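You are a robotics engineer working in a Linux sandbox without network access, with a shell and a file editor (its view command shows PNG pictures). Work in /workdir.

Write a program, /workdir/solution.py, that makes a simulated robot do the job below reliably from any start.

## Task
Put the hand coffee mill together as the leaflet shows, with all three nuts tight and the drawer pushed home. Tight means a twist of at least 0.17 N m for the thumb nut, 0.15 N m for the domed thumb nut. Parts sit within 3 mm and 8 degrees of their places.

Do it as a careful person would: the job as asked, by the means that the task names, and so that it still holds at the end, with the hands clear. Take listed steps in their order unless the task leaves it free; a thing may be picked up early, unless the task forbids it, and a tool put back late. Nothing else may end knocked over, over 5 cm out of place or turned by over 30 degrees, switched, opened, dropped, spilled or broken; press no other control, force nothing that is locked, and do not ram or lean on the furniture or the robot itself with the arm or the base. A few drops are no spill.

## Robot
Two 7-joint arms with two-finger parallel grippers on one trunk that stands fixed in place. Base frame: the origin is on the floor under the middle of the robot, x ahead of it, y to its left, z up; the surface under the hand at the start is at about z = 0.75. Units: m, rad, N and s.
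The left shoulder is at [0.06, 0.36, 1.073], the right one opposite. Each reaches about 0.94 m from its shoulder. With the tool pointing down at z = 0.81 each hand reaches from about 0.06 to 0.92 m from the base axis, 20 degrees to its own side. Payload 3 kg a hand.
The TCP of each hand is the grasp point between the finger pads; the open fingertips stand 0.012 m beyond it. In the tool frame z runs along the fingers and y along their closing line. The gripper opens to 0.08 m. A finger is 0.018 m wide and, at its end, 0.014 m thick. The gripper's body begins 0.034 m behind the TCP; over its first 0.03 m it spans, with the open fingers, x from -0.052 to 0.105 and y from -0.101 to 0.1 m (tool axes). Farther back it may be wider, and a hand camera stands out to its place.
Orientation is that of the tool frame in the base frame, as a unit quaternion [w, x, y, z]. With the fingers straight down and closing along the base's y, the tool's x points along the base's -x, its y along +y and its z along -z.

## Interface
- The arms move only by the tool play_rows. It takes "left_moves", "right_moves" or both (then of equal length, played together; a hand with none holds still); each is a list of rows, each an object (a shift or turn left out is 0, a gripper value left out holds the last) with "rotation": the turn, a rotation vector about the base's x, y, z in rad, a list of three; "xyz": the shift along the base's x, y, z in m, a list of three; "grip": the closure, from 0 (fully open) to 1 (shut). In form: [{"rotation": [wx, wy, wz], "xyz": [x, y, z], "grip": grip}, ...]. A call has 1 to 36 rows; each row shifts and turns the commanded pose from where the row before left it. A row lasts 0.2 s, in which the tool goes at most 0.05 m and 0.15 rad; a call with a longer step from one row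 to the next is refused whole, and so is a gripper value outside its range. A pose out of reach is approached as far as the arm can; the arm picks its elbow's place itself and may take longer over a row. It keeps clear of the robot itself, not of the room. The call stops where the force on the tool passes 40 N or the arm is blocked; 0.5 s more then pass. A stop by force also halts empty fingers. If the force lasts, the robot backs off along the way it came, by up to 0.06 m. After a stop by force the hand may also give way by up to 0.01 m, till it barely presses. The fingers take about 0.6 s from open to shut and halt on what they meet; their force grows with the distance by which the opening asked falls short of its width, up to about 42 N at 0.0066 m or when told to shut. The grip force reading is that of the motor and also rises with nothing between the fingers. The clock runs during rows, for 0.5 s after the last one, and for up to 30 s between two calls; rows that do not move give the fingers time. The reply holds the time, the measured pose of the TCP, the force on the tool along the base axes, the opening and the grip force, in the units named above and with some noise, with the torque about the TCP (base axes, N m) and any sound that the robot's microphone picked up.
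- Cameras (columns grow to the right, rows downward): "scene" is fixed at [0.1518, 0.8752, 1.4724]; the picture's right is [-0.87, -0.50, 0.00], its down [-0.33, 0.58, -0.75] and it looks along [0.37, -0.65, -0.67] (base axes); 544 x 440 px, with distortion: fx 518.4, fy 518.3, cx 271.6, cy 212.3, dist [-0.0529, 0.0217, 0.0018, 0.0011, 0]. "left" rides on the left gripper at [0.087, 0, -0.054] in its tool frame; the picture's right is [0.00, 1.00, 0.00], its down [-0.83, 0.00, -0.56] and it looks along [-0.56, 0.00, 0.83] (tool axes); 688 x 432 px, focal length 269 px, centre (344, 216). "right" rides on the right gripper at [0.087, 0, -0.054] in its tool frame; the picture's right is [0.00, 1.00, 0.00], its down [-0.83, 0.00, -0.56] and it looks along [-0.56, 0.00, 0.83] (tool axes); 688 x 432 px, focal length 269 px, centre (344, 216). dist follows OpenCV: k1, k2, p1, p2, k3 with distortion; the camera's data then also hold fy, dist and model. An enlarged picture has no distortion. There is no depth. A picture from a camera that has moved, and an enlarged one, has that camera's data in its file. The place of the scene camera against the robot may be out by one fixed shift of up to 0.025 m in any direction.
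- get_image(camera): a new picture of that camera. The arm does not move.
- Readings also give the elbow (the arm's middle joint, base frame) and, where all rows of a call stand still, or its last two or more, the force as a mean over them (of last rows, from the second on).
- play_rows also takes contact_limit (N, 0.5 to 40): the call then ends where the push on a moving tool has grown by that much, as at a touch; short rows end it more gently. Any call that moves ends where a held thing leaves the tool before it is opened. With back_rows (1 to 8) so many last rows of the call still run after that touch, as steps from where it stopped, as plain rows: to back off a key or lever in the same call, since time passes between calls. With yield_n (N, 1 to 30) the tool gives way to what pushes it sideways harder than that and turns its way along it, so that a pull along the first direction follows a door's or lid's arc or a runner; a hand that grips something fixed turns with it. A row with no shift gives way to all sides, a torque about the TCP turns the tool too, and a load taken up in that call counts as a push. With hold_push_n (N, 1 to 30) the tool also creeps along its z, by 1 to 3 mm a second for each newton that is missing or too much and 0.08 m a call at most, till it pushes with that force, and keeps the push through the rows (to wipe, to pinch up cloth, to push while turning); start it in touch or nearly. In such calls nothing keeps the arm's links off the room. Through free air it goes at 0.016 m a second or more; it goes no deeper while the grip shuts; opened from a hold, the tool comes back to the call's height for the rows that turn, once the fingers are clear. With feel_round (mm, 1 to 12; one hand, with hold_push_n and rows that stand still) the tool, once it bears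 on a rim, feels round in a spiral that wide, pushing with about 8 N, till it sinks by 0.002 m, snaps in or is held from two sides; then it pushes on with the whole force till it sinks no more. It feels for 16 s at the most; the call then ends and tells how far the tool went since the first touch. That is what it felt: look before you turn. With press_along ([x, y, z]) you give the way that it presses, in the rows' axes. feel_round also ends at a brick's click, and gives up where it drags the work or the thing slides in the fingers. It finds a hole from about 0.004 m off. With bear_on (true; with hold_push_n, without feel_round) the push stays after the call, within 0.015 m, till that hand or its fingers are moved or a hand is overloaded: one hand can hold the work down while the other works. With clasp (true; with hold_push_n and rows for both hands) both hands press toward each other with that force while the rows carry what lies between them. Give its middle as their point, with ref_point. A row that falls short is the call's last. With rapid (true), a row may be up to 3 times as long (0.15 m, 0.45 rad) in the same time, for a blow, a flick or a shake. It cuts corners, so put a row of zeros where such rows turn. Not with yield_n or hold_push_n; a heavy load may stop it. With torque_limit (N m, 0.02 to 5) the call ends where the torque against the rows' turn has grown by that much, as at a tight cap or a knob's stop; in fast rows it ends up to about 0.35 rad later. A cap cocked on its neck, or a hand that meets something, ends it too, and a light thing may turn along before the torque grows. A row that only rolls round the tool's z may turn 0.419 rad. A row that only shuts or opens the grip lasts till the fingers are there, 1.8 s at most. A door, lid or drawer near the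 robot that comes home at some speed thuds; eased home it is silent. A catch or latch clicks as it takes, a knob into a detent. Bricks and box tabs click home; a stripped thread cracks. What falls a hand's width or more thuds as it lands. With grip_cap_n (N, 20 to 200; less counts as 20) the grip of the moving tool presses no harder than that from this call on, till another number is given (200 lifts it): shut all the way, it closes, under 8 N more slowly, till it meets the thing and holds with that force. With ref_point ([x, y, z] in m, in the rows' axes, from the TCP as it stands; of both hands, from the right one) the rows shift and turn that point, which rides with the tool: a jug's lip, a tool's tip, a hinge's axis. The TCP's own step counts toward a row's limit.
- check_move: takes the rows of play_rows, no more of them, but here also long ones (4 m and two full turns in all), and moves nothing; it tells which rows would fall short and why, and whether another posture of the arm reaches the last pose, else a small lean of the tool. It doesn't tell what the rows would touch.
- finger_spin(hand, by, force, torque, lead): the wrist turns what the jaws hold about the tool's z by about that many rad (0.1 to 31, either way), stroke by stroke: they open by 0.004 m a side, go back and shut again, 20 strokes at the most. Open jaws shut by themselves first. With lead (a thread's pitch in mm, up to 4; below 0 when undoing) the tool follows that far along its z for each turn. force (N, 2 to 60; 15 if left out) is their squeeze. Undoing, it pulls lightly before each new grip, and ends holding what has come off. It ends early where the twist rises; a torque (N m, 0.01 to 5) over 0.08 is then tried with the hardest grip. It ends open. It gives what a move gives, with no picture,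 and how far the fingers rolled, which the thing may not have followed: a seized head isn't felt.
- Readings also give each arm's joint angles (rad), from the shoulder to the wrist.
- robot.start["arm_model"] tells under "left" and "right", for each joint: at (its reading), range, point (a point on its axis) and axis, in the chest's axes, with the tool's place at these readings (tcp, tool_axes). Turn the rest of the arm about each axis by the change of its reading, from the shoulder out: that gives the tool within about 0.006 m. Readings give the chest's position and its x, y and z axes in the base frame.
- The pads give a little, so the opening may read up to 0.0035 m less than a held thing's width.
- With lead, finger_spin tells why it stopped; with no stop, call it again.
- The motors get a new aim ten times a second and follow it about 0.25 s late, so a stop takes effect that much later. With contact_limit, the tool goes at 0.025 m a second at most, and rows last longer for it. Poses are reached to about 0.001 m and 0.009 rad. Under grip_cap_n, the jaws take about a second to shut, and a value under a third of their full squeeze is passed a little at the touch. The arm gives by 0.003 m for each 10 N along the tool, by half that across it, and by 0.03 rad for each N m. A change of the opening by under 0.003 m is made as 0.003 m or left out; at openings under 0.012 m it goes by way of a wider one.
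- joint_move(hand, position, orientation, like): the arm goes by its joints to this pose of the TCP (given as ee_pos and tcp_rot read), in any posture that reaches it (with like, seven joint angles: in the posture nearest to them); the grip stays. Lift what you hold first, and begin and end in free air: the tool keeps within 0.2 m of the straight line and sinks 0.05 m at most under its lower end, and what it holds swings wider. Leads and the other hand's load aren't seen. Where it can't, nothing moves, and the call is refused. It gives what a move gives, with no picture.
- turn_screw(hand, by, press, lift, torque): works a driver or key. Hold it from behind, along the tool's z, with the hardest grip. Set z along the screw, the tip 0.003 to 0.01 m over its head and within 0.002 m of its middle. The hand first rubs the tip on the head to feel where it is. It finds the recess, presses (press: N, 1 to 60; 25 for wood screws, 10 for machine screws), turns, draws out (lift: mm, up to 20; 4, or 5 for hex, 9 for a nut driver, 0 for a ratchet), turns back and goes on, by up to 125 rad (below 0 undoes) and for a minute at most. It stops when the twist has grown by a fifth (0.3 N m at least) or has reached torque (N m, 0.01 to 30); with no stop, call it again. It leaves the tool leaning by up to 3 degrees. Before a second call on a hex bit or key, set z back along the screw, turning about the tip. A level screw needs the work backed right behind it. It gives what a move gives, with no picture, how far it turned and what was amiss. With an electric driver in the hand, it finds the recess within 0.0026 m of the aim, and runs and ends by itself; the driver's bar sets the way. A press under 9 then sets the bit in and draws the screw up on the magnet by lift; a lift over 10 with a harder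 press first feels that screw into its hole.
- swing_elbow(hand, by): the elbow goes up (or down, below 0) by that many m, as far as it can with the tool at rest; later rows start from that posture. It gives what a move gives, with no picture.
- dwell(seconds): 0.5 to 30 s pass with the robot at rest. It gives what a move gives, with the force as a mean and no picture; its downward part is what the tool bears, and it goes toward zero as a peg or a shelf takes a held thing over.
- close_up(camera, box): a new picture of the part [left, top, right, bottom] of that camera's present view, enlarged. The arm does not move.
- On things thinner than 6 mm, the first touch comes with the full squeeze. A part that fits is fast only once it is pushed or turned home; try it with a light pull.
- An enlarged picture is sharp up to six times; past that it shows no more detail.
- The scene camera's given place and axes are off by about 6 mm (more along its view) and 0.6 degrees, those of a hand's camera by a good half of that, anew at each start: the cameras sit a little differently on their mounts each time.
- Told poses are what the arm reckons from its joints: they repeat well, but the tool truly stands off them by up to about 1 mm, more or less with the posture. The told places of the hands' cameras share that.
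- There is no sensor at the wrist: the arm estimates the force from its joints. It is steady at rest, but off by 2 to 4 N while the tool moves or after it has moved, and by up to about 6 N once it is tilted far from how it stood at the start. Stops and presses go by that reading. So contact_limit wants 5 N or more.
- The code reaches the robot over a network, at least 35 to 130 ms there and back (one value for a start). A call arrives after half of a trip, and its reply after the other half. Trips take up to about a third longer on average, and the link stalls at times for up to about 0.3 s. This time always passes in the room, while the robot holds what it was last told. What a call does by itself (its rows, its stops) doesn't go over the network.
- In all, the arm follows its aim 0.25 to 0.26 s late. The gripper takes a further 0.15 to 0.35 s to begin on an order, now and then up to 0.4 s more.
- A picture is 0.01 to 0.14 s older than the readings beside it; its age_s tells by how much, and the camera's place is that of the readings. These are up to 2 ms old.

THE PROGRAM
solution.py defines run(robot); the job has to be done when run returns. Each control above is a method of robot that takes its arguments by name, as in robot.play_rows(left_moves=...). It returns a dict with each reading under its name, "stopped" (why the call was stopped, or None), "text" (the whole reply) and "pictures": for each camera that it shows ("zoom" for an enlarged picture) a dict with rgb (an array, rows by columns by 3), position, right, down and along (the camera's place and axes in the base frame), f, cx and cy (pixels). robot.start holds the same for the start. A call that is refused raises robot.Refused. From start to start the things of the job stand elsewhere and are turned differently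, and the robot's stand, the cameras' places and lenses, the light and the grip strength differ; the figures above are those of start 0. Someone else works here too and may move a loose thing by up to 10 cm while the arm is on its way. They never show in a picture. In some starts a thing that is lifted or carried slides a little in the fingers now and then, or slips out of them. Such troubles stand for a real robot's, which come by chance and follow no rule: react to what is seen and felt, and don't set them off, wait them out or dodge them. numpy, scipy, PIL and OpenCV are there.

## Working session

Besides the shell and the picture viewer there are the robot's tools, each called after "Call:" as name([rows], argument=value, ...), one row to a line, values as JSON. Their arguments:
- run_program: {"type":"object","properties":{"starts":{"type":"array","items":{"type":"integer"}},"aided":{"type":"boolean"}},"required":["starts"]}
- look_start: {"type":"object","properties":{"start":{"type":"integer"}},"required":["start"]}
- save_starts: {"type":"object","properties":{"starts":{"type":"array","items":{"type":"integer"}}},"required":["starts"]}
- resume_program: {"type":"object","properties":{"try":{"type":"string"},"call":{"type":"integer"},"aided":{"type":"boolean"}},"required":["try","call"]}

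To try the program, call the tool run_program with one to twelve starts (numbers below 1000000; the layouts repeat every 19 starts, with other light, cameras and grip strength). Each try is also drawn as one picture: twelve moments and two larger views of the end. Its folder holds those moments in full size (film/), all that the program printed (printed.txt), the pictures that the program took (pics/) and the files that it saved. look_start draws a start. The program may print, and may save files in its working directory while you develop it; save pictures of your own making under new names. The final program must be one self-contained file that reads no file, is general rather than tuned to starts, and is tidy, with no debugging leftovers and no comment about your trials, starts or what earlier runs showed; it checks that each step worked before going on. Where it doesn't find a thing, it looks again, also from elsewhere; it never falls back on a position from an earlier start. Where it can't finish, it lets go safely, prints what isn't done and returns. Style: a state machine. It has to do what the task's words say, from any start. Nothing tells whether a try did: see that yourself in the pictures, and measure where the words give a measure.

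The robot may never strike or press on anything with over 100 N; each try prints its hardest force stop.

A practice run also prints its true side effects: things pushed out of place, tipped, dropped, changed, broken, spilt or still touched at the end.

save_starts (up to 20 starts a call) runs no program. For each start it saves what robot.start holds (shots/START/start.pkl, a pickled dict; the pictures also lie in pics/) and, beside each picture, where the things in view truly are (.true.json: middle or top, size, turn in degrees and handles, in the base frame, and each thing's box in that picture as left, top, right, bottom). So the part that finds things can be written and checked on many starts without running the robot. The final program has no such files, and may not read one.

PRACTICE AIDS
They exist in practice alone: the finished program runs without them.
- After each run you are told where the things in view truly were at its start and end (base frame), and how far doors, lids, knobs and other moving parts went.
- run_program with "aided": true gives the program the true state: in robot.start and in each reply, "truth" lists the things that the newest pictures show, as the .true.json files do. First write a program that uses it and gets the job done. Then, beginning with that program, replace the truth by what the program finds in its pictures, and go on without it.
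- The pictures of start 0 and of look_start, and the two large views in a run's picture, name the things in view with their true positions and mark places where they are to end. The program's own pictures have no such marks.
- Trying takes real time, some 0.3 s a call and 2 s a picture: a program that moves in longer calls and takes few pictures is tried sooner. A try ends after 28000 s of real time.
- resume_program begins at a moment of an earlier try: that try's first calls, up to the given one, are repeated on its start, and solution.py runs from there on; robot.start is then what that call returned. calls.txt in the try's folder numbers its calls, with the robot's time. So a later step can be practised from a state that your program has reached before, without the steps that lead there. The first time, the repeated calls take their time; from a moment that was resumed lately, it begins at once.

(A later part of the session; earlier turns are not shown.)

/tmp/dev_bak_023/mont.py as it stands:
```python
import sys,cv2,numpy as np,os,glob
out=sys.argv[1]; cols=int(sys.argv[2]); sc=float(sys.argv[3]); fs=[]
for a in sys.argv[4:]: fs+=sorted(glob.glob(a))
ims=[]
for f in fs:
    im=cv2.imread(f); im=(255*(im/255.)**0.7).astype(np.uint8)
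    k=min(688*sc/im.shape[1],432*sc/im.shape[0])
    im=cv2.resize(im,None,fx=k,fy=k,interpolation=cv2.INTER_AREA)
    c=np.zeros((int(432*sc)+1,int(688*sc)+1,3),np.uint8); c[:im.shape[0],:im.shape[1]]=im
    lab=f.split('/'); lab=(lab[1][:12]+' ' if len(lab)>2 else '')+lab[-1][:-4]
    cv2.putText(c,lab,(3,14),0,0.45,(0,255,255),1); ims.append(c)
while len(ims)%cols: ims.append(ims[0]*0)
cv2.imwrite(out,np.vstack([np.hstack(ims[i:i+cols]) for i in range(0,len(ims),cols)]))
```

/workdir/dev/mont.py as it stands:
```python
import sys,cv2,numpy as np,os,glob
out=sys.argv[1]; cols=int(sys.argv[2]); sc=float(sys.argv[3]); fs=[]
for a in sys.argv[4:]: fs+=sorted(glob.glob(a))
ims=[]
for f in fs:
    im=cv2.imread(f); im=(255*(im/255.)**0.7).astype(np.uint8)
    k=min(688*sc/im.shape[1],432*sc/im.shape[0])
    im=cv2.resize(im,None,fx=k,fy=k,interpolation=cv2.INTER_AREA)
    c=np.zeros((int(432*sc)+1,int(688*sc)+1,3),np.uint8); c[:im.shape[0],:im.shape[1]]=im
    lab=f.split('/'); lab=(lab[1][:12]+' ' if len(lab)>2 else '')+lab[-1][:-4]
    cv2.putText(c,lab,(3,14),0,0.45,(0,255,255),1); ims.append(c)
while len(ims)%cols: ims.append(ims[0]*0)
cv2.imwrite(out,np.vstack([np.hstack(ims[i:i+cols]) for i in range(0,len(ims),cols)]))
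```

```bash
cd /workdir && cat dev/z_debug.py dev/z_res.py dev/lg.sh dev/t22.py dev/t7.py; cat /tmp/ed.py; ls runs | tail -20
```

```text
# ---- development only
import pickle, time, traceback, sys
_LOG=open('log.txt','w',buffering=1); _N=[0]; _T=[0.0]; _C=[0]; _J=[None]; _TAG=['']
def log(*a): print('%6.1f c%d'%(_T[0],_C[0]),*a,file=_LOG)
def fmt(T): return '[%.1f %.1f %.1f] y%.1f t%.1f'%(*(T[:3,3]/MM),math.degrees(yaw_of(T)),math.degrees(tilt_of(T)))
def _draw(placed,tag):
    ims={}
    for view,shape,rel in placed:
        if id(view) not in ims: ims[id(view)]=(255*(view.rgb[:,:,::-1]/255.)**0.7).astype(np.uint8).copy()
        im=ims[id(view)]; t=Trace(view,shape,rel,0.6*MM)
        if len(t.points):
            m=t.likeness(np.zeros(len(t.points)),0.2*MM)[0].max(1)
            for (u,v),k in zip(t.pixels,m): cv2.circle(im,(int(u*16),int(v*16)),12,(0,255,0) if k>0.4 else (0,0,255),-1,cv2.LINE_AA,4)
    for k,im in enumerate(ims.values()): cv2.imwrite('d%03d_%s%d.jpg'%(_N[0],tag,k),im,[1,80])
    _N[0]+=1
def _name(shape):
    j=_J[0]; return next((p.name.split()[0] for p in j.bench.parts if p.shape is shape),'square')
_locate=locate
def locate(shapes,views,guess,leeway,reach):
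    f,m=_locate(shapes,views,guess,leeway,reach); who=sys._getframe(1).f_code.co_name
    if who=='fit': who=sys._getframe(2).f_code.co_name
    if who not in('spot','<listcomp>','sight_square','best_of'):
        b=_J[0].bench; n=_name(shapes[0]); rel=inverse(b.case.frame)@f
        log('   fit d%03d'%_N[0],who,n,'met %.2f'%m,'d',((f[:3,3]-guess[:3,3])/MM).round(1),np.degrees(turn_between(guess,f)).round(1),fmt(f) if n=='case' or np.linalg.norm(rel[:2,3])>.2 else 'rel '+fmt(rel))
        _draw(laid(shapes,views,f),n)
    elif who=='sight_square': _J[0]._sq=(views,shapes); _J[0]._sqm=getattr(_J[0],'_sqm',[])[-3:]+[round(m,2)]
    return f,m
def _after(cls,name,fn):
    old=getattr(cls,name)
    def new(self,*a,**k):
        r=old(self,*a,**k); fn(self,r,*a,**k); return r
    setattr(cls,name,new)
def _sq(c,r,arm):
    f=c.bench.spindle.frame@pose(Z*SQUARE*MM); log('   square d%03d'%_N[0],[float(x) for x in _J[0]._sqm],r,fmt(inverse(c.bench.case.frame)@f)); _draw(laid(_J[0]._sq[1],_J[0]._sq[0],f),'square')
_after(Crew,'sight_square',_sq)
def _spot(c,r,part,views,*a):
    white=c.bench.left.white
    log('   spot',part.name,' | '.join('%.2f %s'%(s,fmt(f)) for s,f in r[:(5 if part.tint is None else 3)]),'tint',[np.round(t,2).tolist() for t in [v.tint(part.shape,r[0][1],white) for v in views] if t is not None][:2] if r else '')
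_after(Crew,'spot',_spot)
def _mo(c,r,part,views,guess):
    log('   make_out d%03d'%_N[0],part.name,'met %.2f'%r[1],fmt(guess),'->',fmt(r[0])); _draw(laid([part.shape],views,r[0]),'ex')
_after(Crew,'make_out',_mo)
def _cal(c,r,arm,views,*a):
    P=laid([c.bench.case.shape],views,c.bench.case.frame)
    log('   calib',arm.side,(arm.mount[:3,3]/MM).round(2),turn_between(np.eye(4),arm.mount).round(4),'met %.2f'%support(P),fmt(c.bench.case.frame))
_after(Crew,'calibrate',_cal)
def _ori(c,r,views):
    f=c.bench.case.frame; F=[f@pose(yaw=k*math.pi/2) for k in range(4)]
    log('   orient',fmt(f),'tops',[round(float(support(laid([c.bench.case.shape],views,g))),2) for g in F[:2]],'fronts',[round((matches(laid([c.opening],views,g))-.3).sum()) for g in F])
_after(Crew,'orient_case',_ori)
_after(Arm,'feel',lambda a,r,t,*x:log('   feel short %.1f'%(r/MM),'F',a.reading[a.side+'_ft_force'],'side',((a.tool[:3,3]-t[:3,3])/MM).round(1)))
_after(Arm,'grip',lambda a,r,o:log('   grip %.1f'%(a.opening/MM)))
_travel=Crew.travel
def travel(c,arm,goal,*a):
    t0,q0=arm.tool,arm.joints
    try: _travel(c,arm,goal,*a)
    except Setback as e:
        log('   travel:',e,'from',fmt(t0),'h%.2f'%heading_of(t0),q0.round(2).tolist(),'to',fmt(goal),'h%.2f'%heading_of(goal),'now',fmt(arm.tool)); _save(_J[0],'plan'); raise
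Crew.travel=travel
_after(Arm,'wriggle',lambda a,r,t,*x:log('   wriggle short %.1f'%(r/MM),'F',a.reading[a.side+'_ft_force'],'side',((a.tool[:3,3]-t[:3,3])/MM).round(1)))
_follow=Arm.follow
def follow(a,poses,*x,**k):
    tr=a.track(poses) if len(poses)>6 else None; _follow(a,poses,*x,**k)
    if tr and (np.abs(tr[-1]-a.joints).max()>.15): log('   track',tr[-1].round(2),'real',a.joints.round(2))
Arm.follow=follow
_call=Arm.call
def _tour(c,r,steps):
    if len(steps)>1: pickle.dump(([[dict(rgb=cv2.imencode('.png',v.rgb)[1],told=v.told,f=v.f,centre=v.centre) for v in g] for g in r],_J[0]._start.get('truth')),open('tour.pk','wb'))
_after(Crew,'tour',_tour)
TIME_ALLOWED=1500; SETBACKS_A_STEP=6
def call(self,name,**k):
    _C[0]+=1; t0=_T[0]
    if _T[0]>1800 or _C[0]>1800: raise KeyboardInterrupt('cap')
    try: r=getattr(self.robot,name)(**k)
    except self.robot.Refused as e: log('   REFUSED',name,e); raise Refused(f'{name} was refused: {e}')
    _T[0]=r.get('t',_T[0])
    if r.get('stopped') or name in('joint_move','swing_elbow','finger_spin'): log('   call',name,'%.1fs'%(_T[0]-t0),r.get('stopped'),r.get('fingers rolled',''),'q',np.round(r.get(self.side+'_joint angles',[]),2).tolist())
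    if f'{self.side}_ee_pos' in r: self.reading=r
    if 'left the tool' in (r.get('stopped') or ''): raise Dropped('the part slipped out of the fingers')
    return r
Arm.call=call
def _wrap(name):
    old=getattr(Job,name)
    def new(self):
        t0=time.process_time(); m=self.move
        log(name.upper(),self.step.name)
        _save(self,name)
        try: r=old(self)
        except Setback as e: log('  SETBACK',e); raise
        except Exception: log('  SETBACK ERROR',traceback.format_exc()); raise
        if name=='plan' and r is State.GRASP:
            m=self.move; t=m.hold.part.frame@m.hold.grip; g=m.goal@m.hold.grip
            log('  move',m.hold.arm.side,m.hold.part.name,'at',fmt(m.hold.part.frame),'h%.1f>%.1f lean %.2f>%.2f'%(heading_of(t),heading_of(g),math.atan2(t[2,0],-t[2,2]),math.atan2(g[2,0],-g[2,2])),'fit' if m.fitting else 'to '+fmt(m.goal),'cpu %.1f'%(time.process_time()-t0))
        return r
    setattr(Job,name,new)
def _save(j,name):
    if name=='plan':
        b=j.bench
        pickle.dump(dict(fixed=b.fixed.astype(np.float32),parts=[(p.frame,p.known,p.mounted,p.done,p.spoilt) for p in b.parts],arms=[(a.mount,a.calibrated,{k:v for k,v in a.reading.items() if k not in('pictures','truth')}) for a in b.arms],start=None),open('st%03d.pk'%_C[0],'wb'))
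for _s in State:
    if _s is not State.END: _wrap(_s.name.lower())
def run(robot):
    j=_J[0]=Job(robot); j._start=robot.start; pickle.dump(robot.start,open('start.pk','wb'))
    try: j.run()
    except BaseException: log(traceback.format_exc()); print(traceback.format_exc()[-600:])
    log('END cpu %.0f'%time.process_time())

class _Proxy:
    def __init__(s,robot,start): s._r=robot; s.start=start
    def __getattr__(s,n): return getattr(s._r,n)
def resumed(robot,d,n):
    d='/workdir/runs/'+d; j=_J[0]=Job(_Proxy(robot,pickle.load(open(d+'/start.pk','rb')))); j._start=j.bench.left.robot.start
    pickle.dump(j._start,open('start.pk','wb'))
    b=j.bench; s=pickle.load(open(f'{d}/st{n:03d}.pk','rb')); b.fixed=s['fixed'].astype(float); j.surveyed=True
    for p,v in zip(b.parts,s['parts']): p.frame,p.known,p.mounted,p.done,p.spoilt=v
    for a,v in zip(b.arms,s['arms']): a.mount,a.calibrated,a.reading=v
    for a in b.arms: a.play([{}])
    _T[0]=max(a.reading['t'] for a in b.arms); _C[0]=n
    j.step=next(p for p in b.parts if not p.done)
    return j
#!/bin/sh
# lg.sh dir from to
sed -e 's/ q \[.*//' -e 's/stopped in row.*as much as was asked.*/touch/' -e 's/; the commanded pose.*//' -e 's/ (the readings.*//' -e 's/np.float64//g' -e 's/  */ /g' runs/$1/log.txt | awk -v a=$2 -v b=$3 '$1>=a && $1<=b' | grep -v "call play_rows.*touch" | cut -c1-${4:-150}
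__name__='x'
exec(open('/workdir/dev/t7.py').read())
import json,glob,re
def picture(d,n):
    C=[int(l.split()[0]) for l in open(d+'/calls.txt') if l.split()[-1] in('close_up','get_image')]; P=sorted(glob.glob(d+'/pics/*.png'),key=lambda f:int(f.split('/')[-1].split('_')[0]))[3:]
    f=P[C.index(n)]; p=json.load(open(f[:-3]+'json')); p['rgb']=cv2.imread(f)[:,:,::-1]; return p
def view(d,n,a,opening=SPAN):
    v=View(picture(d,n),a.mount); v.screens=[(boxes_shape([*finger_boxes(opening),BODY[0]]),v.told@inverse(CAMERA))]; return v
def shots(d,a,b): return [int(l.split()[0]) for l in open(d+'/calls.txt') if l.split()[-1] in('close_up','get_image') and a<=int(l.split()[0])<=b]
def overlay(v,shape,F,name):
    im=(255*(v.rgb[:,:,::-1]/255.)**0.7).astype(np.uint8).copy(); t=Trace(v,shape,inverse(v.camera)@F,0.6*MM)
    if len(t.points):
        m=t.likeness(np.zeros(len(t.points)),0.2*MM)[0].max(1)
        for (u,w),k in zip(t.pixels,m): cv2.circle(im,(int(u*16),int(w*16)),10,(0,255,0) if k>0.4 else (0,0,255),-1,cv2.LINE_AA,4)
    cv2.imwrite(name,im)
exec(open('/workdir/dev/off.py').read())
class R:
    def __init__(s,d): s.start=pickle.load(open(d+'/start.pk','rb'))
def load(d,n):
    r=R(d); c=Crew(r); b=c.bench; s=pickle.load(open(f'{d}/st{n:03d}.pk','rb')); b.fixed=s['fixed']
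    for p,v in zip(b.parts,s['parts']): p.frame,p.known,p.mounted,p.done,p.spoilt=v
    for a,v in zip(b.arms,s['arms']): a.mount,a.calibrated,a.reading=v
    return c,b
if __name__=='__main__':
    c,b=load('runs/018_start39',18); a=b.left
    print(a.limits.round(2), a.joints, fmt(a.tool), fmt(b.right.tool))
    for place,h,l in STATIONS:
        for st in (0*X,.07*X,.07*Y):
            t=stance((0,0,0),h,l); t=shifted(t,place-(t@CAMERA)[:3,3]+st)
            w=carry(t,-.207*Z); j=a.solve(t)
            print(place,st,'%.3f'%np.linalg.norm(w-a.pivots[0]),None if j is None else j.round(2))
def sub(f,a,b,n=1):
    s=open(f).read(); assert s.count(a)>=1,(f,a); assert n==0 or s.count(a)==n,(f,a,s.count(a)); open(f,'w').write(s.replace(a,b))
A,B,C,D,E,P,G,H=['/workdir/dev/'+x+'.py' for x in 'a_geom b_fit c_parts d_arm e_find f_plan g_crew h_job'.split()]
023_start51
023_start52
023_start53
023_start54
023_start55
023_start56
023_start64
023_start66
024_start51
025_start54
026_start51
027_start51
028_start55
028_start57
028_start58
028_start59
028_start60
028_start61
028_start62
028_start63
```

```bash
cd /workdir && cat dev/b_fit.py dev/e_find.py
```

```text
# --------------------------------------------------------------------------- pictures and fitting

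class View:
    """A picture, the place of its camera, and the things known to stand in front of it."""

    def __init__(self, picture, mount=None):
        self.rgb = picture["rgb"]
        self.f = picture["f"]
        self.centre = np.array([picture["cx"], picture["cy"]]) - 0.5
        axes = np.array([picture["right"], picture["down"], picture["along"]]).T
        self.told = pose(picture["position"], Rotation.from_matrix(axes).as_matrix())
        self.camera = self.told if mount is None else self.told @ mount
        self.screens = []
        self._reduced = {}

    def reduced(self, n):
        """The picture, its dark parts lifted, halved n times."""
        if n not in self._reduced:
            image = np.sqrt(self.rgb.astype(np.float32) / 255)
            if n:
                image = cv2.resize(image, None, fx=0.5 ** n, fy=0.5 ** n, interpolation=cv2.INTER_AREA)
            self._reduced[n] = cv2.GaussianBlur(image, (0, 0), 0.7)
        return self._reduced[n]

    def pixels(self, seen):
        """Where points that are given in the camera's axes lie in the picture."""
        return self.centre + self.f * seen[..., :2] / np.maximum(seen[..., 2:], 1e-3)

    def project(self, points):
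        return self.pixels(carry(inverse(self.camera), points))

    def inside(self, pixels, margin=3):
        size = np.array(self.rgb.shape[1::-1])
        return ((pixels > margin) & (pixels < size - 1 - margin)).all(-1)

    def shows(self, points, own=None):
        """Which of these points lie in the picture and behind none of its screens but their own."""
        shown = self.inside(self.project(points))
        for shape, frame in self.screens:
            if shape is not own:
                back = inverse(frame)
                shown[shown] = ~shape.hides(carry(back, points[shown]), carry(back, self.camera[:3, 3]))
        return shown

    @cached_property
    def unmasked(self):
        """Where the picture is not covered by the hand, which is its first screen."""
        mask = np.ones(self.rgb.shape[:2], np.uint8)
        shape, frame = self.screens[0]
        for box in shape.boxes:
            corners = carry(inverse(self.camera) @ frame, list(product(*box.T)))
            cv2.fillConvexPoly(mask, cv2.convexHull(self.pixels(corners).clip(-9999, 9999).astype(np.int32)), 0)
        return cv2.erode(mask, np.ones((15, 15)))

    @property
    def white(self):
        """The colour of the brighter part of the picture, to measure tints against."""
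        colours = self.rgb[self.unmasked > 0][::7].astype(float)
        return np.median(colours[colours.sum(1) > np.percentile(colours.sum(1), 60)], 0)

    def tint(self, shape, frame, white):
        """The logarithms of red and of blue over green on a shape; None if too little of it shows."""
        points = shape.cloud[::len(shape.cloud) // 200 + 1]
        points = carry(frame, points[~shape.hides(points, carry(inverse(frame), self.camera[:3, 3]))])
        points = points[self.shows(points, shape)]
        if len(points) < 10:
            return None
        red, green, blue = np.log((255 * np.median(self.sample(self.project(points)), 0) ** 2 + 3) / white)
        return np.array([red - green, blue - green])

    def sample(self, pixels, n=0):
        grid = ((pixels + 0.5) * 0.5 ** n - 0.5).astype(np.float32)
        flat = grid.reshape(len(grid), -1, 2)
        values = cv2.remap(self.reduced(n), flat, None, cv2.INTER_LINEAR, borderMode=cv2.BORDER_REPLICATE)
        return values.reshape(grid.shape[:-1] + (3,))


class Trace:
    """A shape's edge points in one view, and the picture's edges that run near each of them."""

    FAINT = 0.005

    def __init__(self, view, shape, relative, reach):
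        self.view = view
        points, tangents = shape.edges(inverse(relative)[:3, 3])
        ways = view.pixels(carry(relative, points + tangents * 0.1 * MM)) - view.pixels(carry(relative, points))
        size = view.f * MM / np.maximum(carry(relative, points)[:, 2], 1e-3)
        keep = view.shows(carry(view.camera @ relative, points), shape)
        keep &= np.linalg.norm(ways, axis=1) > 0.03 * size
        self.points, self.size, ways = points[keep], size[keep] / MM, unit(ways[keep])
        self.normals = ways[:, ::-1] * [1, -1]
        self.pixels = view.pixels(carry(relative, self.points))
        self.offsets, self.weights, self.grain = np.zeros((0, 1)), np.zeros((0, 1)), 1
        if len(self.points):
            self._search(ways, reach * np.median(self.size))

    def _search(self, ways, reach):
        n = int(np.clip(math.ceil(math.log2(max(reach, 1) / 12)), 0, 3))
        self.grain = 2 ** n
        span = int(reach / self.grain) + 4
        across = np.arange(-span, span + 1)[None, :, None, None] * self.normals[:, None, None]
        along = np.arange(-2, 3)[None, None, :, None] * ways[:, None, None]
        strip = self.view.sample(self.pixels[:, None, None] + (across + along) * self.grain, n).mean(2)
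        slope = np.linalg.norm(strip[:, 2:] - strip[:, :-2], axis=2) / 2
        left, mid, right = slope[:, :-2], slope[:, 1:-1], slope[:, 2:]
        peaks = np.where((mid > left) & (mid >= right), mid, 0)
        fine = 0.5 * (left - right) / np.minimum(left - 2 * mid + right, -1e-9)
        best = np.argsort(-peaks, axis=1)[:, :4]
        peaks = np.take_along_axis(peaks, best, 1)
        self.offsets = (best - span + 2 + np.take_along_axis(np.clip(fine, -1, 1), best, 1)) * self.grain
        self.weights = peaks ** 2 / (peaks ** 2 + (2 * self.FAINT) ** 2) * np.sqrt(peaks / (peaks[:, :1] + 1e-9))

    def moved(self, relative):
        return ((self.view.pixels(carry(relative, self.points)) - self.pixels) * self.normals).sum(1)

    def likeness(self, moved, width):
        """For each point and each edge near it, how well they agree; and the width used, in pixels."""
        width = np.hypot(width * self.size, 0.6 * self.grain)[:, None]
        return self.weights * np.exp(-0.5 * ((self.offsets - moved[:, None]) / width) ** 2), width[:, 0]


def adjust(place, start, leeway, reach):
    """Finds the numbers that lay shapes best onto the edges in their views.

    place(numbers) lists (view, shape, the shape's pose in the camera's axes); leeway tells how far each
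    number is expected to stray from its start. Returns the numbers and the share of edges that were met.
    """
    start, leeway = np.array(start, float), np.array(leeway, float)
    free = np.flatnonzero(leeway)
    numbers, fine = start.copy(), 0.12 * MM
    stages = [reach * 0.4 ** k for k in range(8) if reach * 0.4 ** k > 1.1 * MM] + [0.8 * MM, 0.5 * MM]
    for stage in stages:
        traces = [Trace(view, shape, relative, stage) for view, shape, relative in place(numbers)]
        slopes = []
        for i in free:
            tried = place(numbers + 1e-5 * (np.arange(len(numbers)) == i))
            slopes.append(np.concatenate([t.moved(r) for t, (_, _, r) in zip(traces, tried)]) / 1e-5)
        slopes = np.array(slopes).reshape(len(free), -1).T
        ends = np.cumsum([len(t.points) for t in traces])[:-1]
        step, pull = np.zeros(len(free)), 20 / leeway[free] ** 2
        for width in np.geomspace(0.5 * stage, max(0.2 * stage, fine), 6):
            aims, trust = [], []
            for trace, moved in zip(traces, np.split(slopes @ step, ends)):
                likeness, pixels = trace.likeness(moved, width)
                total = likeness.sum(1)
                aims.append((likeness * trace.offsets).sum(1) / np.maximum(total, 1e-9))
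                trust.append(total / (total + 0.15) / pixels ** 2)
            aims, trust = np.concatenate(aims), np.concatenate(trust)
            step = np.linalg.solve(slopes.T @ (slopes * trust[:, None]) + np.diag(pull),
                                   slopes.T @ (trust * aims) - pull * (numbers - start)[free])
        numbers[free] += step
    return numbers, support(place(numbers))


def matches(placed, width=0.2 * MM):
    """For each edge point that should be in sight, how well its picture bears it out, from 0 to 1."""
    traces = [Trace(view, shape, relative, 3 * width) for view, shape, relative in placed]
    return np.concatenate([t.likeness(np.zeros(len(t.points)), width)[0].max(1) for t in traces])


def support(placed):
    met = matches(placed)
    return met.sum() / max(len(met), 20)


def laid(shapes, views, frame):
    return [(view, shape, inverse(view.camera) @ frame) for view in views for shape in shapes]


def locate(shapes, views, guess, leeway, reach):
    """The pose near a guess that some shapes share, and the share of their edges that the views show there.

    The leeway lists how far the guess may be out along and about the base's axes.
    """
    step, met = adjust(lambda step: laid(shapes, views, nudged(guess, step)), np.zeros(6), leeway, reach)
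    return nudged(guess, step), met


# --------------------------------------------------------------------------- searching pictures

CELL = 2 * MM               # the grain of a bird's-eye map
TILE = 24                   # cells that share one template
WAYS = 8                    # edge directions that are told apart


class Rest:
    """One way in which a shape can lie on a level surface, and how it then looks from each side."""

    def __init__(self, shape, up, symmetry):
        self.shape, self.up = shape, up
        tipped = Rotation.align_vectors([Z], [up])[0].as_matrix()
        cloud = shape.cloud @ tipped.T
        low, high = cloud.min(0), cloud.max(0)
        self.frame = pose(-np.array([*(low + high)[:2] / 2, low[2]]), tipped)
        self.radius = np.linalg.norm(carry(self.frame, shape.cloud)[:, :2], axis=1).max()
        period = 2 * math.pi / (symmetry if abs(up[2]) > 0.99 else 1)
        count = math.ceil(period * self.radius / (3.5 * CELL))
        self.yaws = np.arange(count) * period / count
        self.height = np.median(carry(self.frame, shape.points)[:, 2])
        self._looks = {}

    def look(self, slant, side):
        """Some of the edge points, with their directions, as seen at this slant from this side."""
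        key = (min(round(slant / 0.25), 4), round(side / (math.pi / 8)) % 16)
        if key not in self._looks:
            eye = turn(Z * key[1] * math.pi / 8) @ turn(Y * max(0.25 * key[0], 0.05)) @ Z * 0.45
            points, tangents = self.shape.edges(carry(inverse(self.frame), eye))
            some = np.linspace(0, len(points) - 1, 56).astype(int)
            self._looks[key] = carry(self.frame, points[some]), tangents[some] @ self.frame[:3, :3].T
        return self._looks[key]


def stable_ups(shape, symmetry):
    """The directions, in the shape's axes, that point up when it lies at rest; its own z comes first."""
    faces, middle = ConvexHull(shape.cloud).equations, shape.cloud.mean(0)
    heights = -(faces[:, :3] @ middle + faces[:, 3])
    spins = [turn(Z * k * 2 * math.pi / symmetry) for k in range(symmetry)]
    ups = [Z]
    for i in np.argsort(heights):
        up = -faces[i, :3]
        new = max((spin @ up) @ other for spin in spins for other in ups) < math.cos(0.3)
        if new and (faces[:, :3] @ (middle - up * heights[i]) + faces[:, 3]).max() < 0.02 * MM:
            ups.append(up)
    return ups


def edge_map(view, height, corner, size):
    """A bird's-eye map of the plane at a height that tells, for each direction, where edges run that way."""
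    xs, ys = (corner[i] + CELL * np.arange(size[i]) for i in (0, 1))
    pixels = view.project(np.stack([*np.meshgrid(xs, ys, indexing="ij"), np.full(size, height)], -1))
    image = view.sample(pixels, int(np.clip(math.log2(CELL * view.f / (view.camera[2, 3] - height)), 0, 3)))
    dx, dy = (cv2.Sobel(image, -1, *order, scale=1 / 8) for order in ((0, 1), (1, 0)))
    xx, xy, yy = (dx * dx).sum(2), (dx * dy).sum(2), (dy * dy).sum(2)
    shown = view.inside(pixels) & (cv2.remap(view.unmasked, pixels.astype(np.float32), None, cv2.INTER_NEAREST) > 0)
    strength = shown * (xx + yy) / (xx + yy + 0.012 ** 2)
    layers = []
    for angle in np.arange(WAYS) * math.pi / WAYS:
        c, s = math.cos(angle), math.sin(angle)
        share = (s * s * xx - 2 * s * c * xy + c * c * yy) / (xx + yy + 1e-12)
        layer = (strength * share ** 5).astype(np.float32)
        layers.append((layer + 2 * cv2.dilate(layer, np.ones((3, 3)))) / 3)
    return (100 * (layers - 0.8 * np.mean(layers, 0))).astype(np.int8)


def scan(view, rest, surface, area, most=8):
    """The likeliest poses, with their scores, of a shape that lies in this way within an area (low, high)."""
    height, eye = surface + rest.height, view.camera[:3, 3]
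    pad = int(rest.radius / CELL) + 50
    tiles = np.ceil((area[1] - area[0]) / (TILE * CELL)).astype(int)
    corner = area[0] - pad * CELL
    edges = edge_map(view, height, corner, tuple(tiles * TILE + 2 * pad))
    windows = np.lib.stride_tricks.sliding_window_view(edges, (TILE, TILE), (1, 2))
    spins = np.array([turn(Z * yaw) for yaw in rest.yaws])
    found = []
    for tile in np.ndindex(*tiles):
        middle = np.array([*area[0] + (np.array(tile) + 0.5) * TILE * CELL, surface])
        if not view.inside(view.project(middle + Z * rest.height), -20):
            continue
        sight = eye - middle
        slant, side = math.acos(unit(sight)[2]), math.atan2(sight[1], sight[0])
        looks = np.array([rest.look(slant, side - yaw) for yaw in rest.yaws]) @ spins.transpose(0, 2, 1)[:, None]
        rays = np.stack([looks[:, 0], looks[:, 0] + looks[:, 1] * MM]) - sight
        spots = eye[:2] + rays[..., :2] * (height - eye[2]) / rays[..., 2:]
        run = spots[1] - spots[0]
        way = np.round(np.arctan2(run[..., 1], run[..., 0]) * WAYS / math.pi).astype(int) % WAYS
        cells = np.clip(np.round((spots[0] - corner) / CELL - TILE / 2), 0, np.array(windows.shape[1:3]) - 1).astype(int)
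        scores = windows[way, cells[..., 0], cells[..., 1]].sum(1, dtype=np.int16)
        k, *cell = np.unravel_index(scores.argmax(), scores.shape)
        place = middle + np.array([*(np.array(cell) - TILE / 2) * CELL, 0])
        found.append((scores.max() / (100 * way.shape[1]), pose(place, spins[k]) @ rest.frame, place))
    best = []
    for entry in sorted(found, key=lambda entry: -entry[0]):
        if len(best) < most and all(np.linalg.norm(entry[2] - other[2]) > 10 * MM for other in best):
            best.append(entry)
    return [entry[:2] for entry in best]


def relief(views):
    """Points on whatever stands above the table, from pictures taken a little apart at one height."""
    def local_mean(values):
        return cv2.blur(values, (5, 5))

    first = views[0]
    images = [view.reduced(0) / cv2.GaussianBlur(view.reduced(0) + 0.02, (0, 0), 5) for view in views]
    images = [image * view.unmasked[..., None] for view, image in zip(views, images)]
    power = local_mean(((images[0] - local_mean(images[0])) ** 2).sum(2)) + 1e-3
    lens = np.array([[first.f, 0, first.centre[0]], [0, first.f, first.centre[1]], [0, 0, 1]])
    rays, eye = first.camera[:3, :3] @ np.linalg.inv(lens), first.camera[:3, 3]
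    drops = 1 / np.arange(1 / (eye[2] - TABLE + 0.03), 1 / (eye[2] - TABLE - 0.28), 0.035)

    def warped(view, image, drop):
        warp = lens @ view.camera[:3, :3].T @ (rays - np.outer(eye - view.camera[:3, 3], rays[2]) / drop)
        return cv2.warpPerspective(image, warp, power.shape[::-1], flags=cv2.WARP_INVERSE_MAP | cv2.INTER_LINEAR)

    costs = np.zeros((len(drops), *power.shape), np.uint8)
    for layer, drop in zip(costs, drops):
        misfit = sum((warped(view, image, drop) - images[0]) ** 2 for view, image in zip(views[1:], images[1:]))
        layer[:] = np.minimum(60 * local_mean(cv2.transform(misfit, np.ones((1, 3)))) / power, 255)
    open_below = cv2.erode(np.min([warped(view, view.unmasked, eye[2] - TABLE) for view in views], 0), np.ones((5, 5)))
    best, least = costs.argmin(0), costs.min(0)
    for near in range(-4, 5):
        np.put_along_axis(costs, np.clip(best + near, 0, len(drops) - 1)[None], 255, 0)
    sure = (costs.min(0) > 2.0 * least + 6) & (least < 60) & (open_below > 0)
    best = cv2.filterSpeckles(np.where(sure, best, -9).astype(np.int16), -9, 50, 1)[0]
    rows, columns = np.nonzero(best >= 0)
    pixels = np.stack([columns, rows, np.ones(len(rows))], 1)
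    nearness, flat = 1 / drops[best[rows, columns]], 1 / (eye[2] - TABLE)
    bias = np.zeros(3)
    for band in (0.1, 0.06, 0.04, 0.03):
        table = np.abs(nearness - flat - pixels @ bias) < band
        bias = np.linalg.lstsq(pixels[table], nearness[table] - flat, rcond=None)[0]
    ways = pixels @ rays.T
    points = eye - ways / (ways[:, 2] * (nearness - pixels @ bias))[:, None]
    return points[points[:, 2] > TABLE + 0.011]


def skyline(points):
    """A cloud over the tops and down the sides of whatever the points lie on."""
    gap, low, size = 6 * MM, np.array([0.1, -0.7]), (170, 280)
    cells = np.round((points[:, :2] - low) / gap).astype(int)
    within = ((cells >= 0) & (cells < size)).all(1)
    tops, counts = np.zeros(size, np.float32), np.zeros(size)
    np.maximum.at(tops, tuple(cells[within].T), points[within, 2] - TABLE)
    np.add.at(counts, tuple(cells[within].T), 1)
    tops = cv2.morphologyEx(tops * (counts > 5), cv2.MORPH_CLOSE, np.ones((7, 7)))
    count, islands = cv2.connectedComponents(cv2.dilate((tops > 0).astype(np.uint8), np.ones((3, 3))))
    cores = cv2.erode(tops, np.ones((3, 3))) > 0
    tops[np.bincount(islands[cores], minlength=count)[islands] == 0] = 0
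    summits = (tops > 0.07) & (tops > cv2.dilate(tops, np.ones((11, 11))) - 0.015)
    tops[summits] += 0.035              # a clear top, such as a bottle's neck, does not show in the pictures
    feet, cloud = cv2.erode(tops, np.ones((3, 3))), []
    for under in np.arange(0, 0.34, 2 * gap):
        cells = np.argwhere((tops > 0) & (tops - under >= feet))
        cloud.append(np.column_stack([low + gap * cells, TABLE + tops[tuple(cells.T)] - under]))
    return np.vstack(cloud)
```

```bash
cd /workdir && for s in 55 57 59 60 61 62; do echo == $s; grep -n "SEAT drawer\|GRASP drawer" runs/028_start$s/log.txt | head -3; done; t=$(grep "GRASP drawer" runs/028_start55/log.txt | head -1 | awk '{print int($1)-5}'); sh dev/lg.sh 028_start55 $t $((t+130)) 170
```

```text
== 55
353:1107.0 c599 GRASP drawer
361:1133.5 c620 SEAT drawer
397:1217.2 c660 GRASP drawer
== 57
297: 872.1 c529 GRASP drawer
307: 913.1 c553 SEAT drawer
== 59
327:1171.3 c629 GRASP drawer
346:1236.7 c662 GRASP drawer
374:1285.8 c686 GRASP drawer
== 60
299: 893.5 c552 GRASP drawer
309: 938.6 c577 SEAT drawer
== 61
292: 890.7 c537 GRASP drawer
302: 935.5 c561 SEAT drawer
== 62
295: 918.6 c533 GRASP drawer
301: 938.8 c542 SEAT drawer
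1105.6 c598 fit d179 sight crank met 0.36 d [ 0.3 0. -0.1] [-0. 0.1 -2.2] rel [0.2 -0.0 150.3] y-2.2 t0.5
1107.0 c599 PLAN domed nut
1107.0 c599 move right drawer at [539.9 95.2 750.2] y-18.7 t0.1 h1.2>0.6 lean -0.50>-0.50 fit cpu 0.3
1107.0 c599 GRASP drawer
1118.6 c606 call swing_elbow 1.1s None 
1119.8 c609 calib right [ 1.09 -3.55 2.91] [ 0.0044 -0.0006 -0.0022] met 0.55 [624.1 377.3 750.1] y-52.8 t0.0
1122.9 c611 fit d180 sight drawer met 0.65 d [-0.7 0.4 0.2] [-0.1 -0.1 0.1] [539.2 95.6 750.3] y-18.6 t0.1
1125.6 c613 feel short 0.1 F [1.0, 0.5, 2.1] side [-0.9 -0.4 0.1]
1129.3 c617 grip 4.4
1131.1 c619 fit d181 sight drawer met 0.69 d [-0. -1.3 0.3] [ 0.3 -0.3 -0.1] [538.7 95.5 770.2] y-18.6 t0.4
1131.1 c619 CARRY drawer
1133.5 c620 SEAT drawer
1133.5 c621 fit d182 sight drawer met 0.71 d [0.3 0.9 0.2] [ 0.3 -0.3 0.1] [460.6 254.9 809.3] y-52.9 t0.5
1135.1 c624 fit d183 sight drawer met 0.71 d [-0.7 -0.3 -0. ] [-0.1 0.1 -0.4] [461.0 254.0 762.6] y-53.3 t0.2
1135.1 c625 fit d184 sight_case case met 0.76 d [-0.5 -1.1 0.6] [-0. 0. -1.2] [623.7 376.2 750.7] y-54.0 t0.0
1140.4 c629 track [ 1.13 1.13 -0.3 1.2 0.2 0.38 0.26] real [ 1.24 0.91 -0.32 1.66 0.21 0.16 0.27]
1140.4 c629 feel short 79.9 F [1.7, 0.4, 3.2] side [-63.6 -48.4 -1.5]
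1157.8 c630 wriggle short 62.9 F [-0.5, -1.1, -0.7] side [-51.8 -35.9 7.3]
1159.1 c632 fit d185 sight drawer met 0.61 d [-1.6 -2.2 2.6] [-1.2 1.2 0.1] [459.9 253.2 766.9] y-54.1 t1.0
1159.1 c632 fit d186 sight drawer met 0.66 d [ 0.1 -0.5 -0.1] [-0.9 0.8 0.5] [458.3 252.4 766.7] y-53.7 t7.3
1159.1 c633 fit d187 sight_case case met 0.65 d [ 4.4 1.6 -0.8] [ 0. -0. 1.6] [628.1 377.8 749.9] y-52.4 t0.0
1160.6 c635 fit d188 sight drawer met 0.60 d [-0.2 -0.2 -0.1] [-0.2 -0.1 -0.1] [466.4 252.6 762.8] y-52.6 t0.7
1160.6 c635 fit d189 sight drawer met 0.61 d [ 2. 1.3 -2.8] [ 0.4 -0.6 -0. ] [465.2 251.7 762.6] y-52.5 t6.6
1160.6 c635 fit d190 sight drawer met 0.62 d [-1.7 -1.9 2.1] [-0.8 1.2 -0.1] [468.4 253.6 762.9] y-52.6 t5.1
1165.5 c640 track [ 1.1 1.14 -0.27 1.2 0.16 0.32 0.26] real [ 1.18 0.94 -0.28 1.61 0.17 0.11 0.26]
1165.5 c640 feel short 70.3 F [2.9, -0.5, -1.1] side [-55.8 -42.8 -0.5]
1182.9 c641 wriggle short 58.3 F [0.0, -5.2, 2.5] side [-47.1 -34.3 -0.5]
1184.2 c643 fit d191 sight drawer met 0.64 d [-1.4 -0.9 0.3] [-0.7 1. -0.3] [466.7 253.4 762.7] y-53.0 t0.7
1184.2 c644 fit d192 sight_case case met 0.51 d [ 2.3 1.6 -0.9] [ 0. -0. 0.3] [630.3 379.4 749.0] y-52.1 t0.0
1189.5 c648 track [ 1.09 1.16 -0.26 1.19 0.14 0.29 0.26] real [ 1.17 0.97 -0.27 1.57 0.15 0.1 0.26]
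1189.5 c648 feel short 63.2 F [1.9, 0.1, 0.8] side [-49.9 -38.8 -1.1]
1206.7 c649 wriggle short 59.0 F [-3.1, -7.2, 2.9] side [-46.9 -35.7 -1.4]
1207.8 c650 SETBACK the drawer will not go in
1207.8 c650 RECOVER drawer
1209.0 c651 CARRY drawer
1210.5 c652 SET_DOWN drawer
1210.5 c653 fit d193 sight drawer met 0.65 d [-0.9 -0.8 0.3] [-0.5 0.5 0. ] [457.2 251.2 764.1] y-53.1 t1.1
1214.7 c657 feel short 3.1 F [2.9, -0.3, 3.6] side [-0.7 0.2 3.1]
1215.9 c658 grip 13.3
1217.2 c660 fit d194 sight drawer met 0.61 d [0.2 0.7 0.6] [ 0. -0.1 0.2] [457.5 251.8 750.6] y-52.9 t0.1
1217.2 c660 fit d195 sight drawer met 0.62 d [0.3 0.6 0.6] [-0.1 -0.3 0.2] [457.5 251.7 750.6] y-52.9 t0.3
1217.2 c660 PLAN drawer
1217.2 c660 move right drawer at [457.5 251.7 750.6] y-52.9 t0.3 h0.6>0.7 lean -0.50>-0.50 fit cpu 0.3
1217.2 c660 GRASP drawer
1219.1 c662 fit d196 sight drawer met 0.64 d [ 0.9 -0.4 -0.5] [-0.1 -0. -0.1] [458.5 251.3 750.2] y-53.0 t0.3
1221.8 c664 feel short -0.1 F [1.4, 0.7, 1.7] side [ 0.7 0.6 -0.1]
1225.5 c668 grip 4.4
1226.5 c670 fit d197 sight drawer met 0.67 d [-0.4 -0.2 1.2] [ 0.8 -0.2 0.3] [458.1 251.0 771.5] y-52.9 t0.8
1226.5 c670 CARRY drawer
1227.8 c671 SEAT drawer
1227.8 c672 fit d198 sight drawer met 0.71 d [0.7 0. 0.2] [ 0.1 -0.2 0. ] [470.1 253.5 807.0] y-51.9 t0.2
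1229.3 c675 fit d199 sight drawer met 0.71 d [-0.7 -0.6 -0.5] [-0.1 0.3 -0.3] [468.6 253.5 762.5] y-52.2 t0.1
1229.3 c676 fit d200 sight_case case met 0.57 d [ 4.5 0.9 -0.6] [0.1 0. 2.1] [634.8 380.2 748.4] y-49.9 t0.1
```

```bash
cd /workdir && python3 dev/mont.py /tmp/m.png 2 1.0 runs/028_start55/d183_*.jpg runs/028_start55/d184_*.jpg runs/028_start55/d191_*.jpg runs/028_start55/d192_*.jpg; for d in runs/02[2-8]_start*; do t=$(grep "SEAT drawer" $d/log.txt | head -1 | awk '{print int($1)}'); [ -n "$t" ] && echo $d $(grep "move .* drawer" $d/log.txt | tail -1 | awk '{print $4}') $(awk -v a=$t '$1>=a' $d/log.txt | grep -v "call play" | awk '/SEAT/{s=1} /CHECK|RECOVER/{s=0} s && /feel short|wriggle short/{print $3 $5}' | head -8 | tr '\n' ' '); done
```

```text
runs/022_start46 left feel0.6
runs/022_start48 left feel-0.1
runs/023_start49 right
runs/023_start50 left
runs/023_start64 right
runs/023_start66 left
runs/028_start55 left feel79.9 wriggle62.9 feel70.3 wriggle58.3 feel63.2 wriggle59.0 feel66.1 wriggle60.1
runs/028_start57 right feel43.1 wriggle-19.4
runs/028_start59 left feel0.6
runs/028_start60 right feel0.6
runs/028_start61 right feel66.8 wriggle5.4
runs/028_start62 left feel79.4 wriggle68.8 feel75.6 wriggle-3.6grep: runs/024_start51/log.txt: No such file or directory
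grep: runs/025_start54/log.txt: No such file or directory
```

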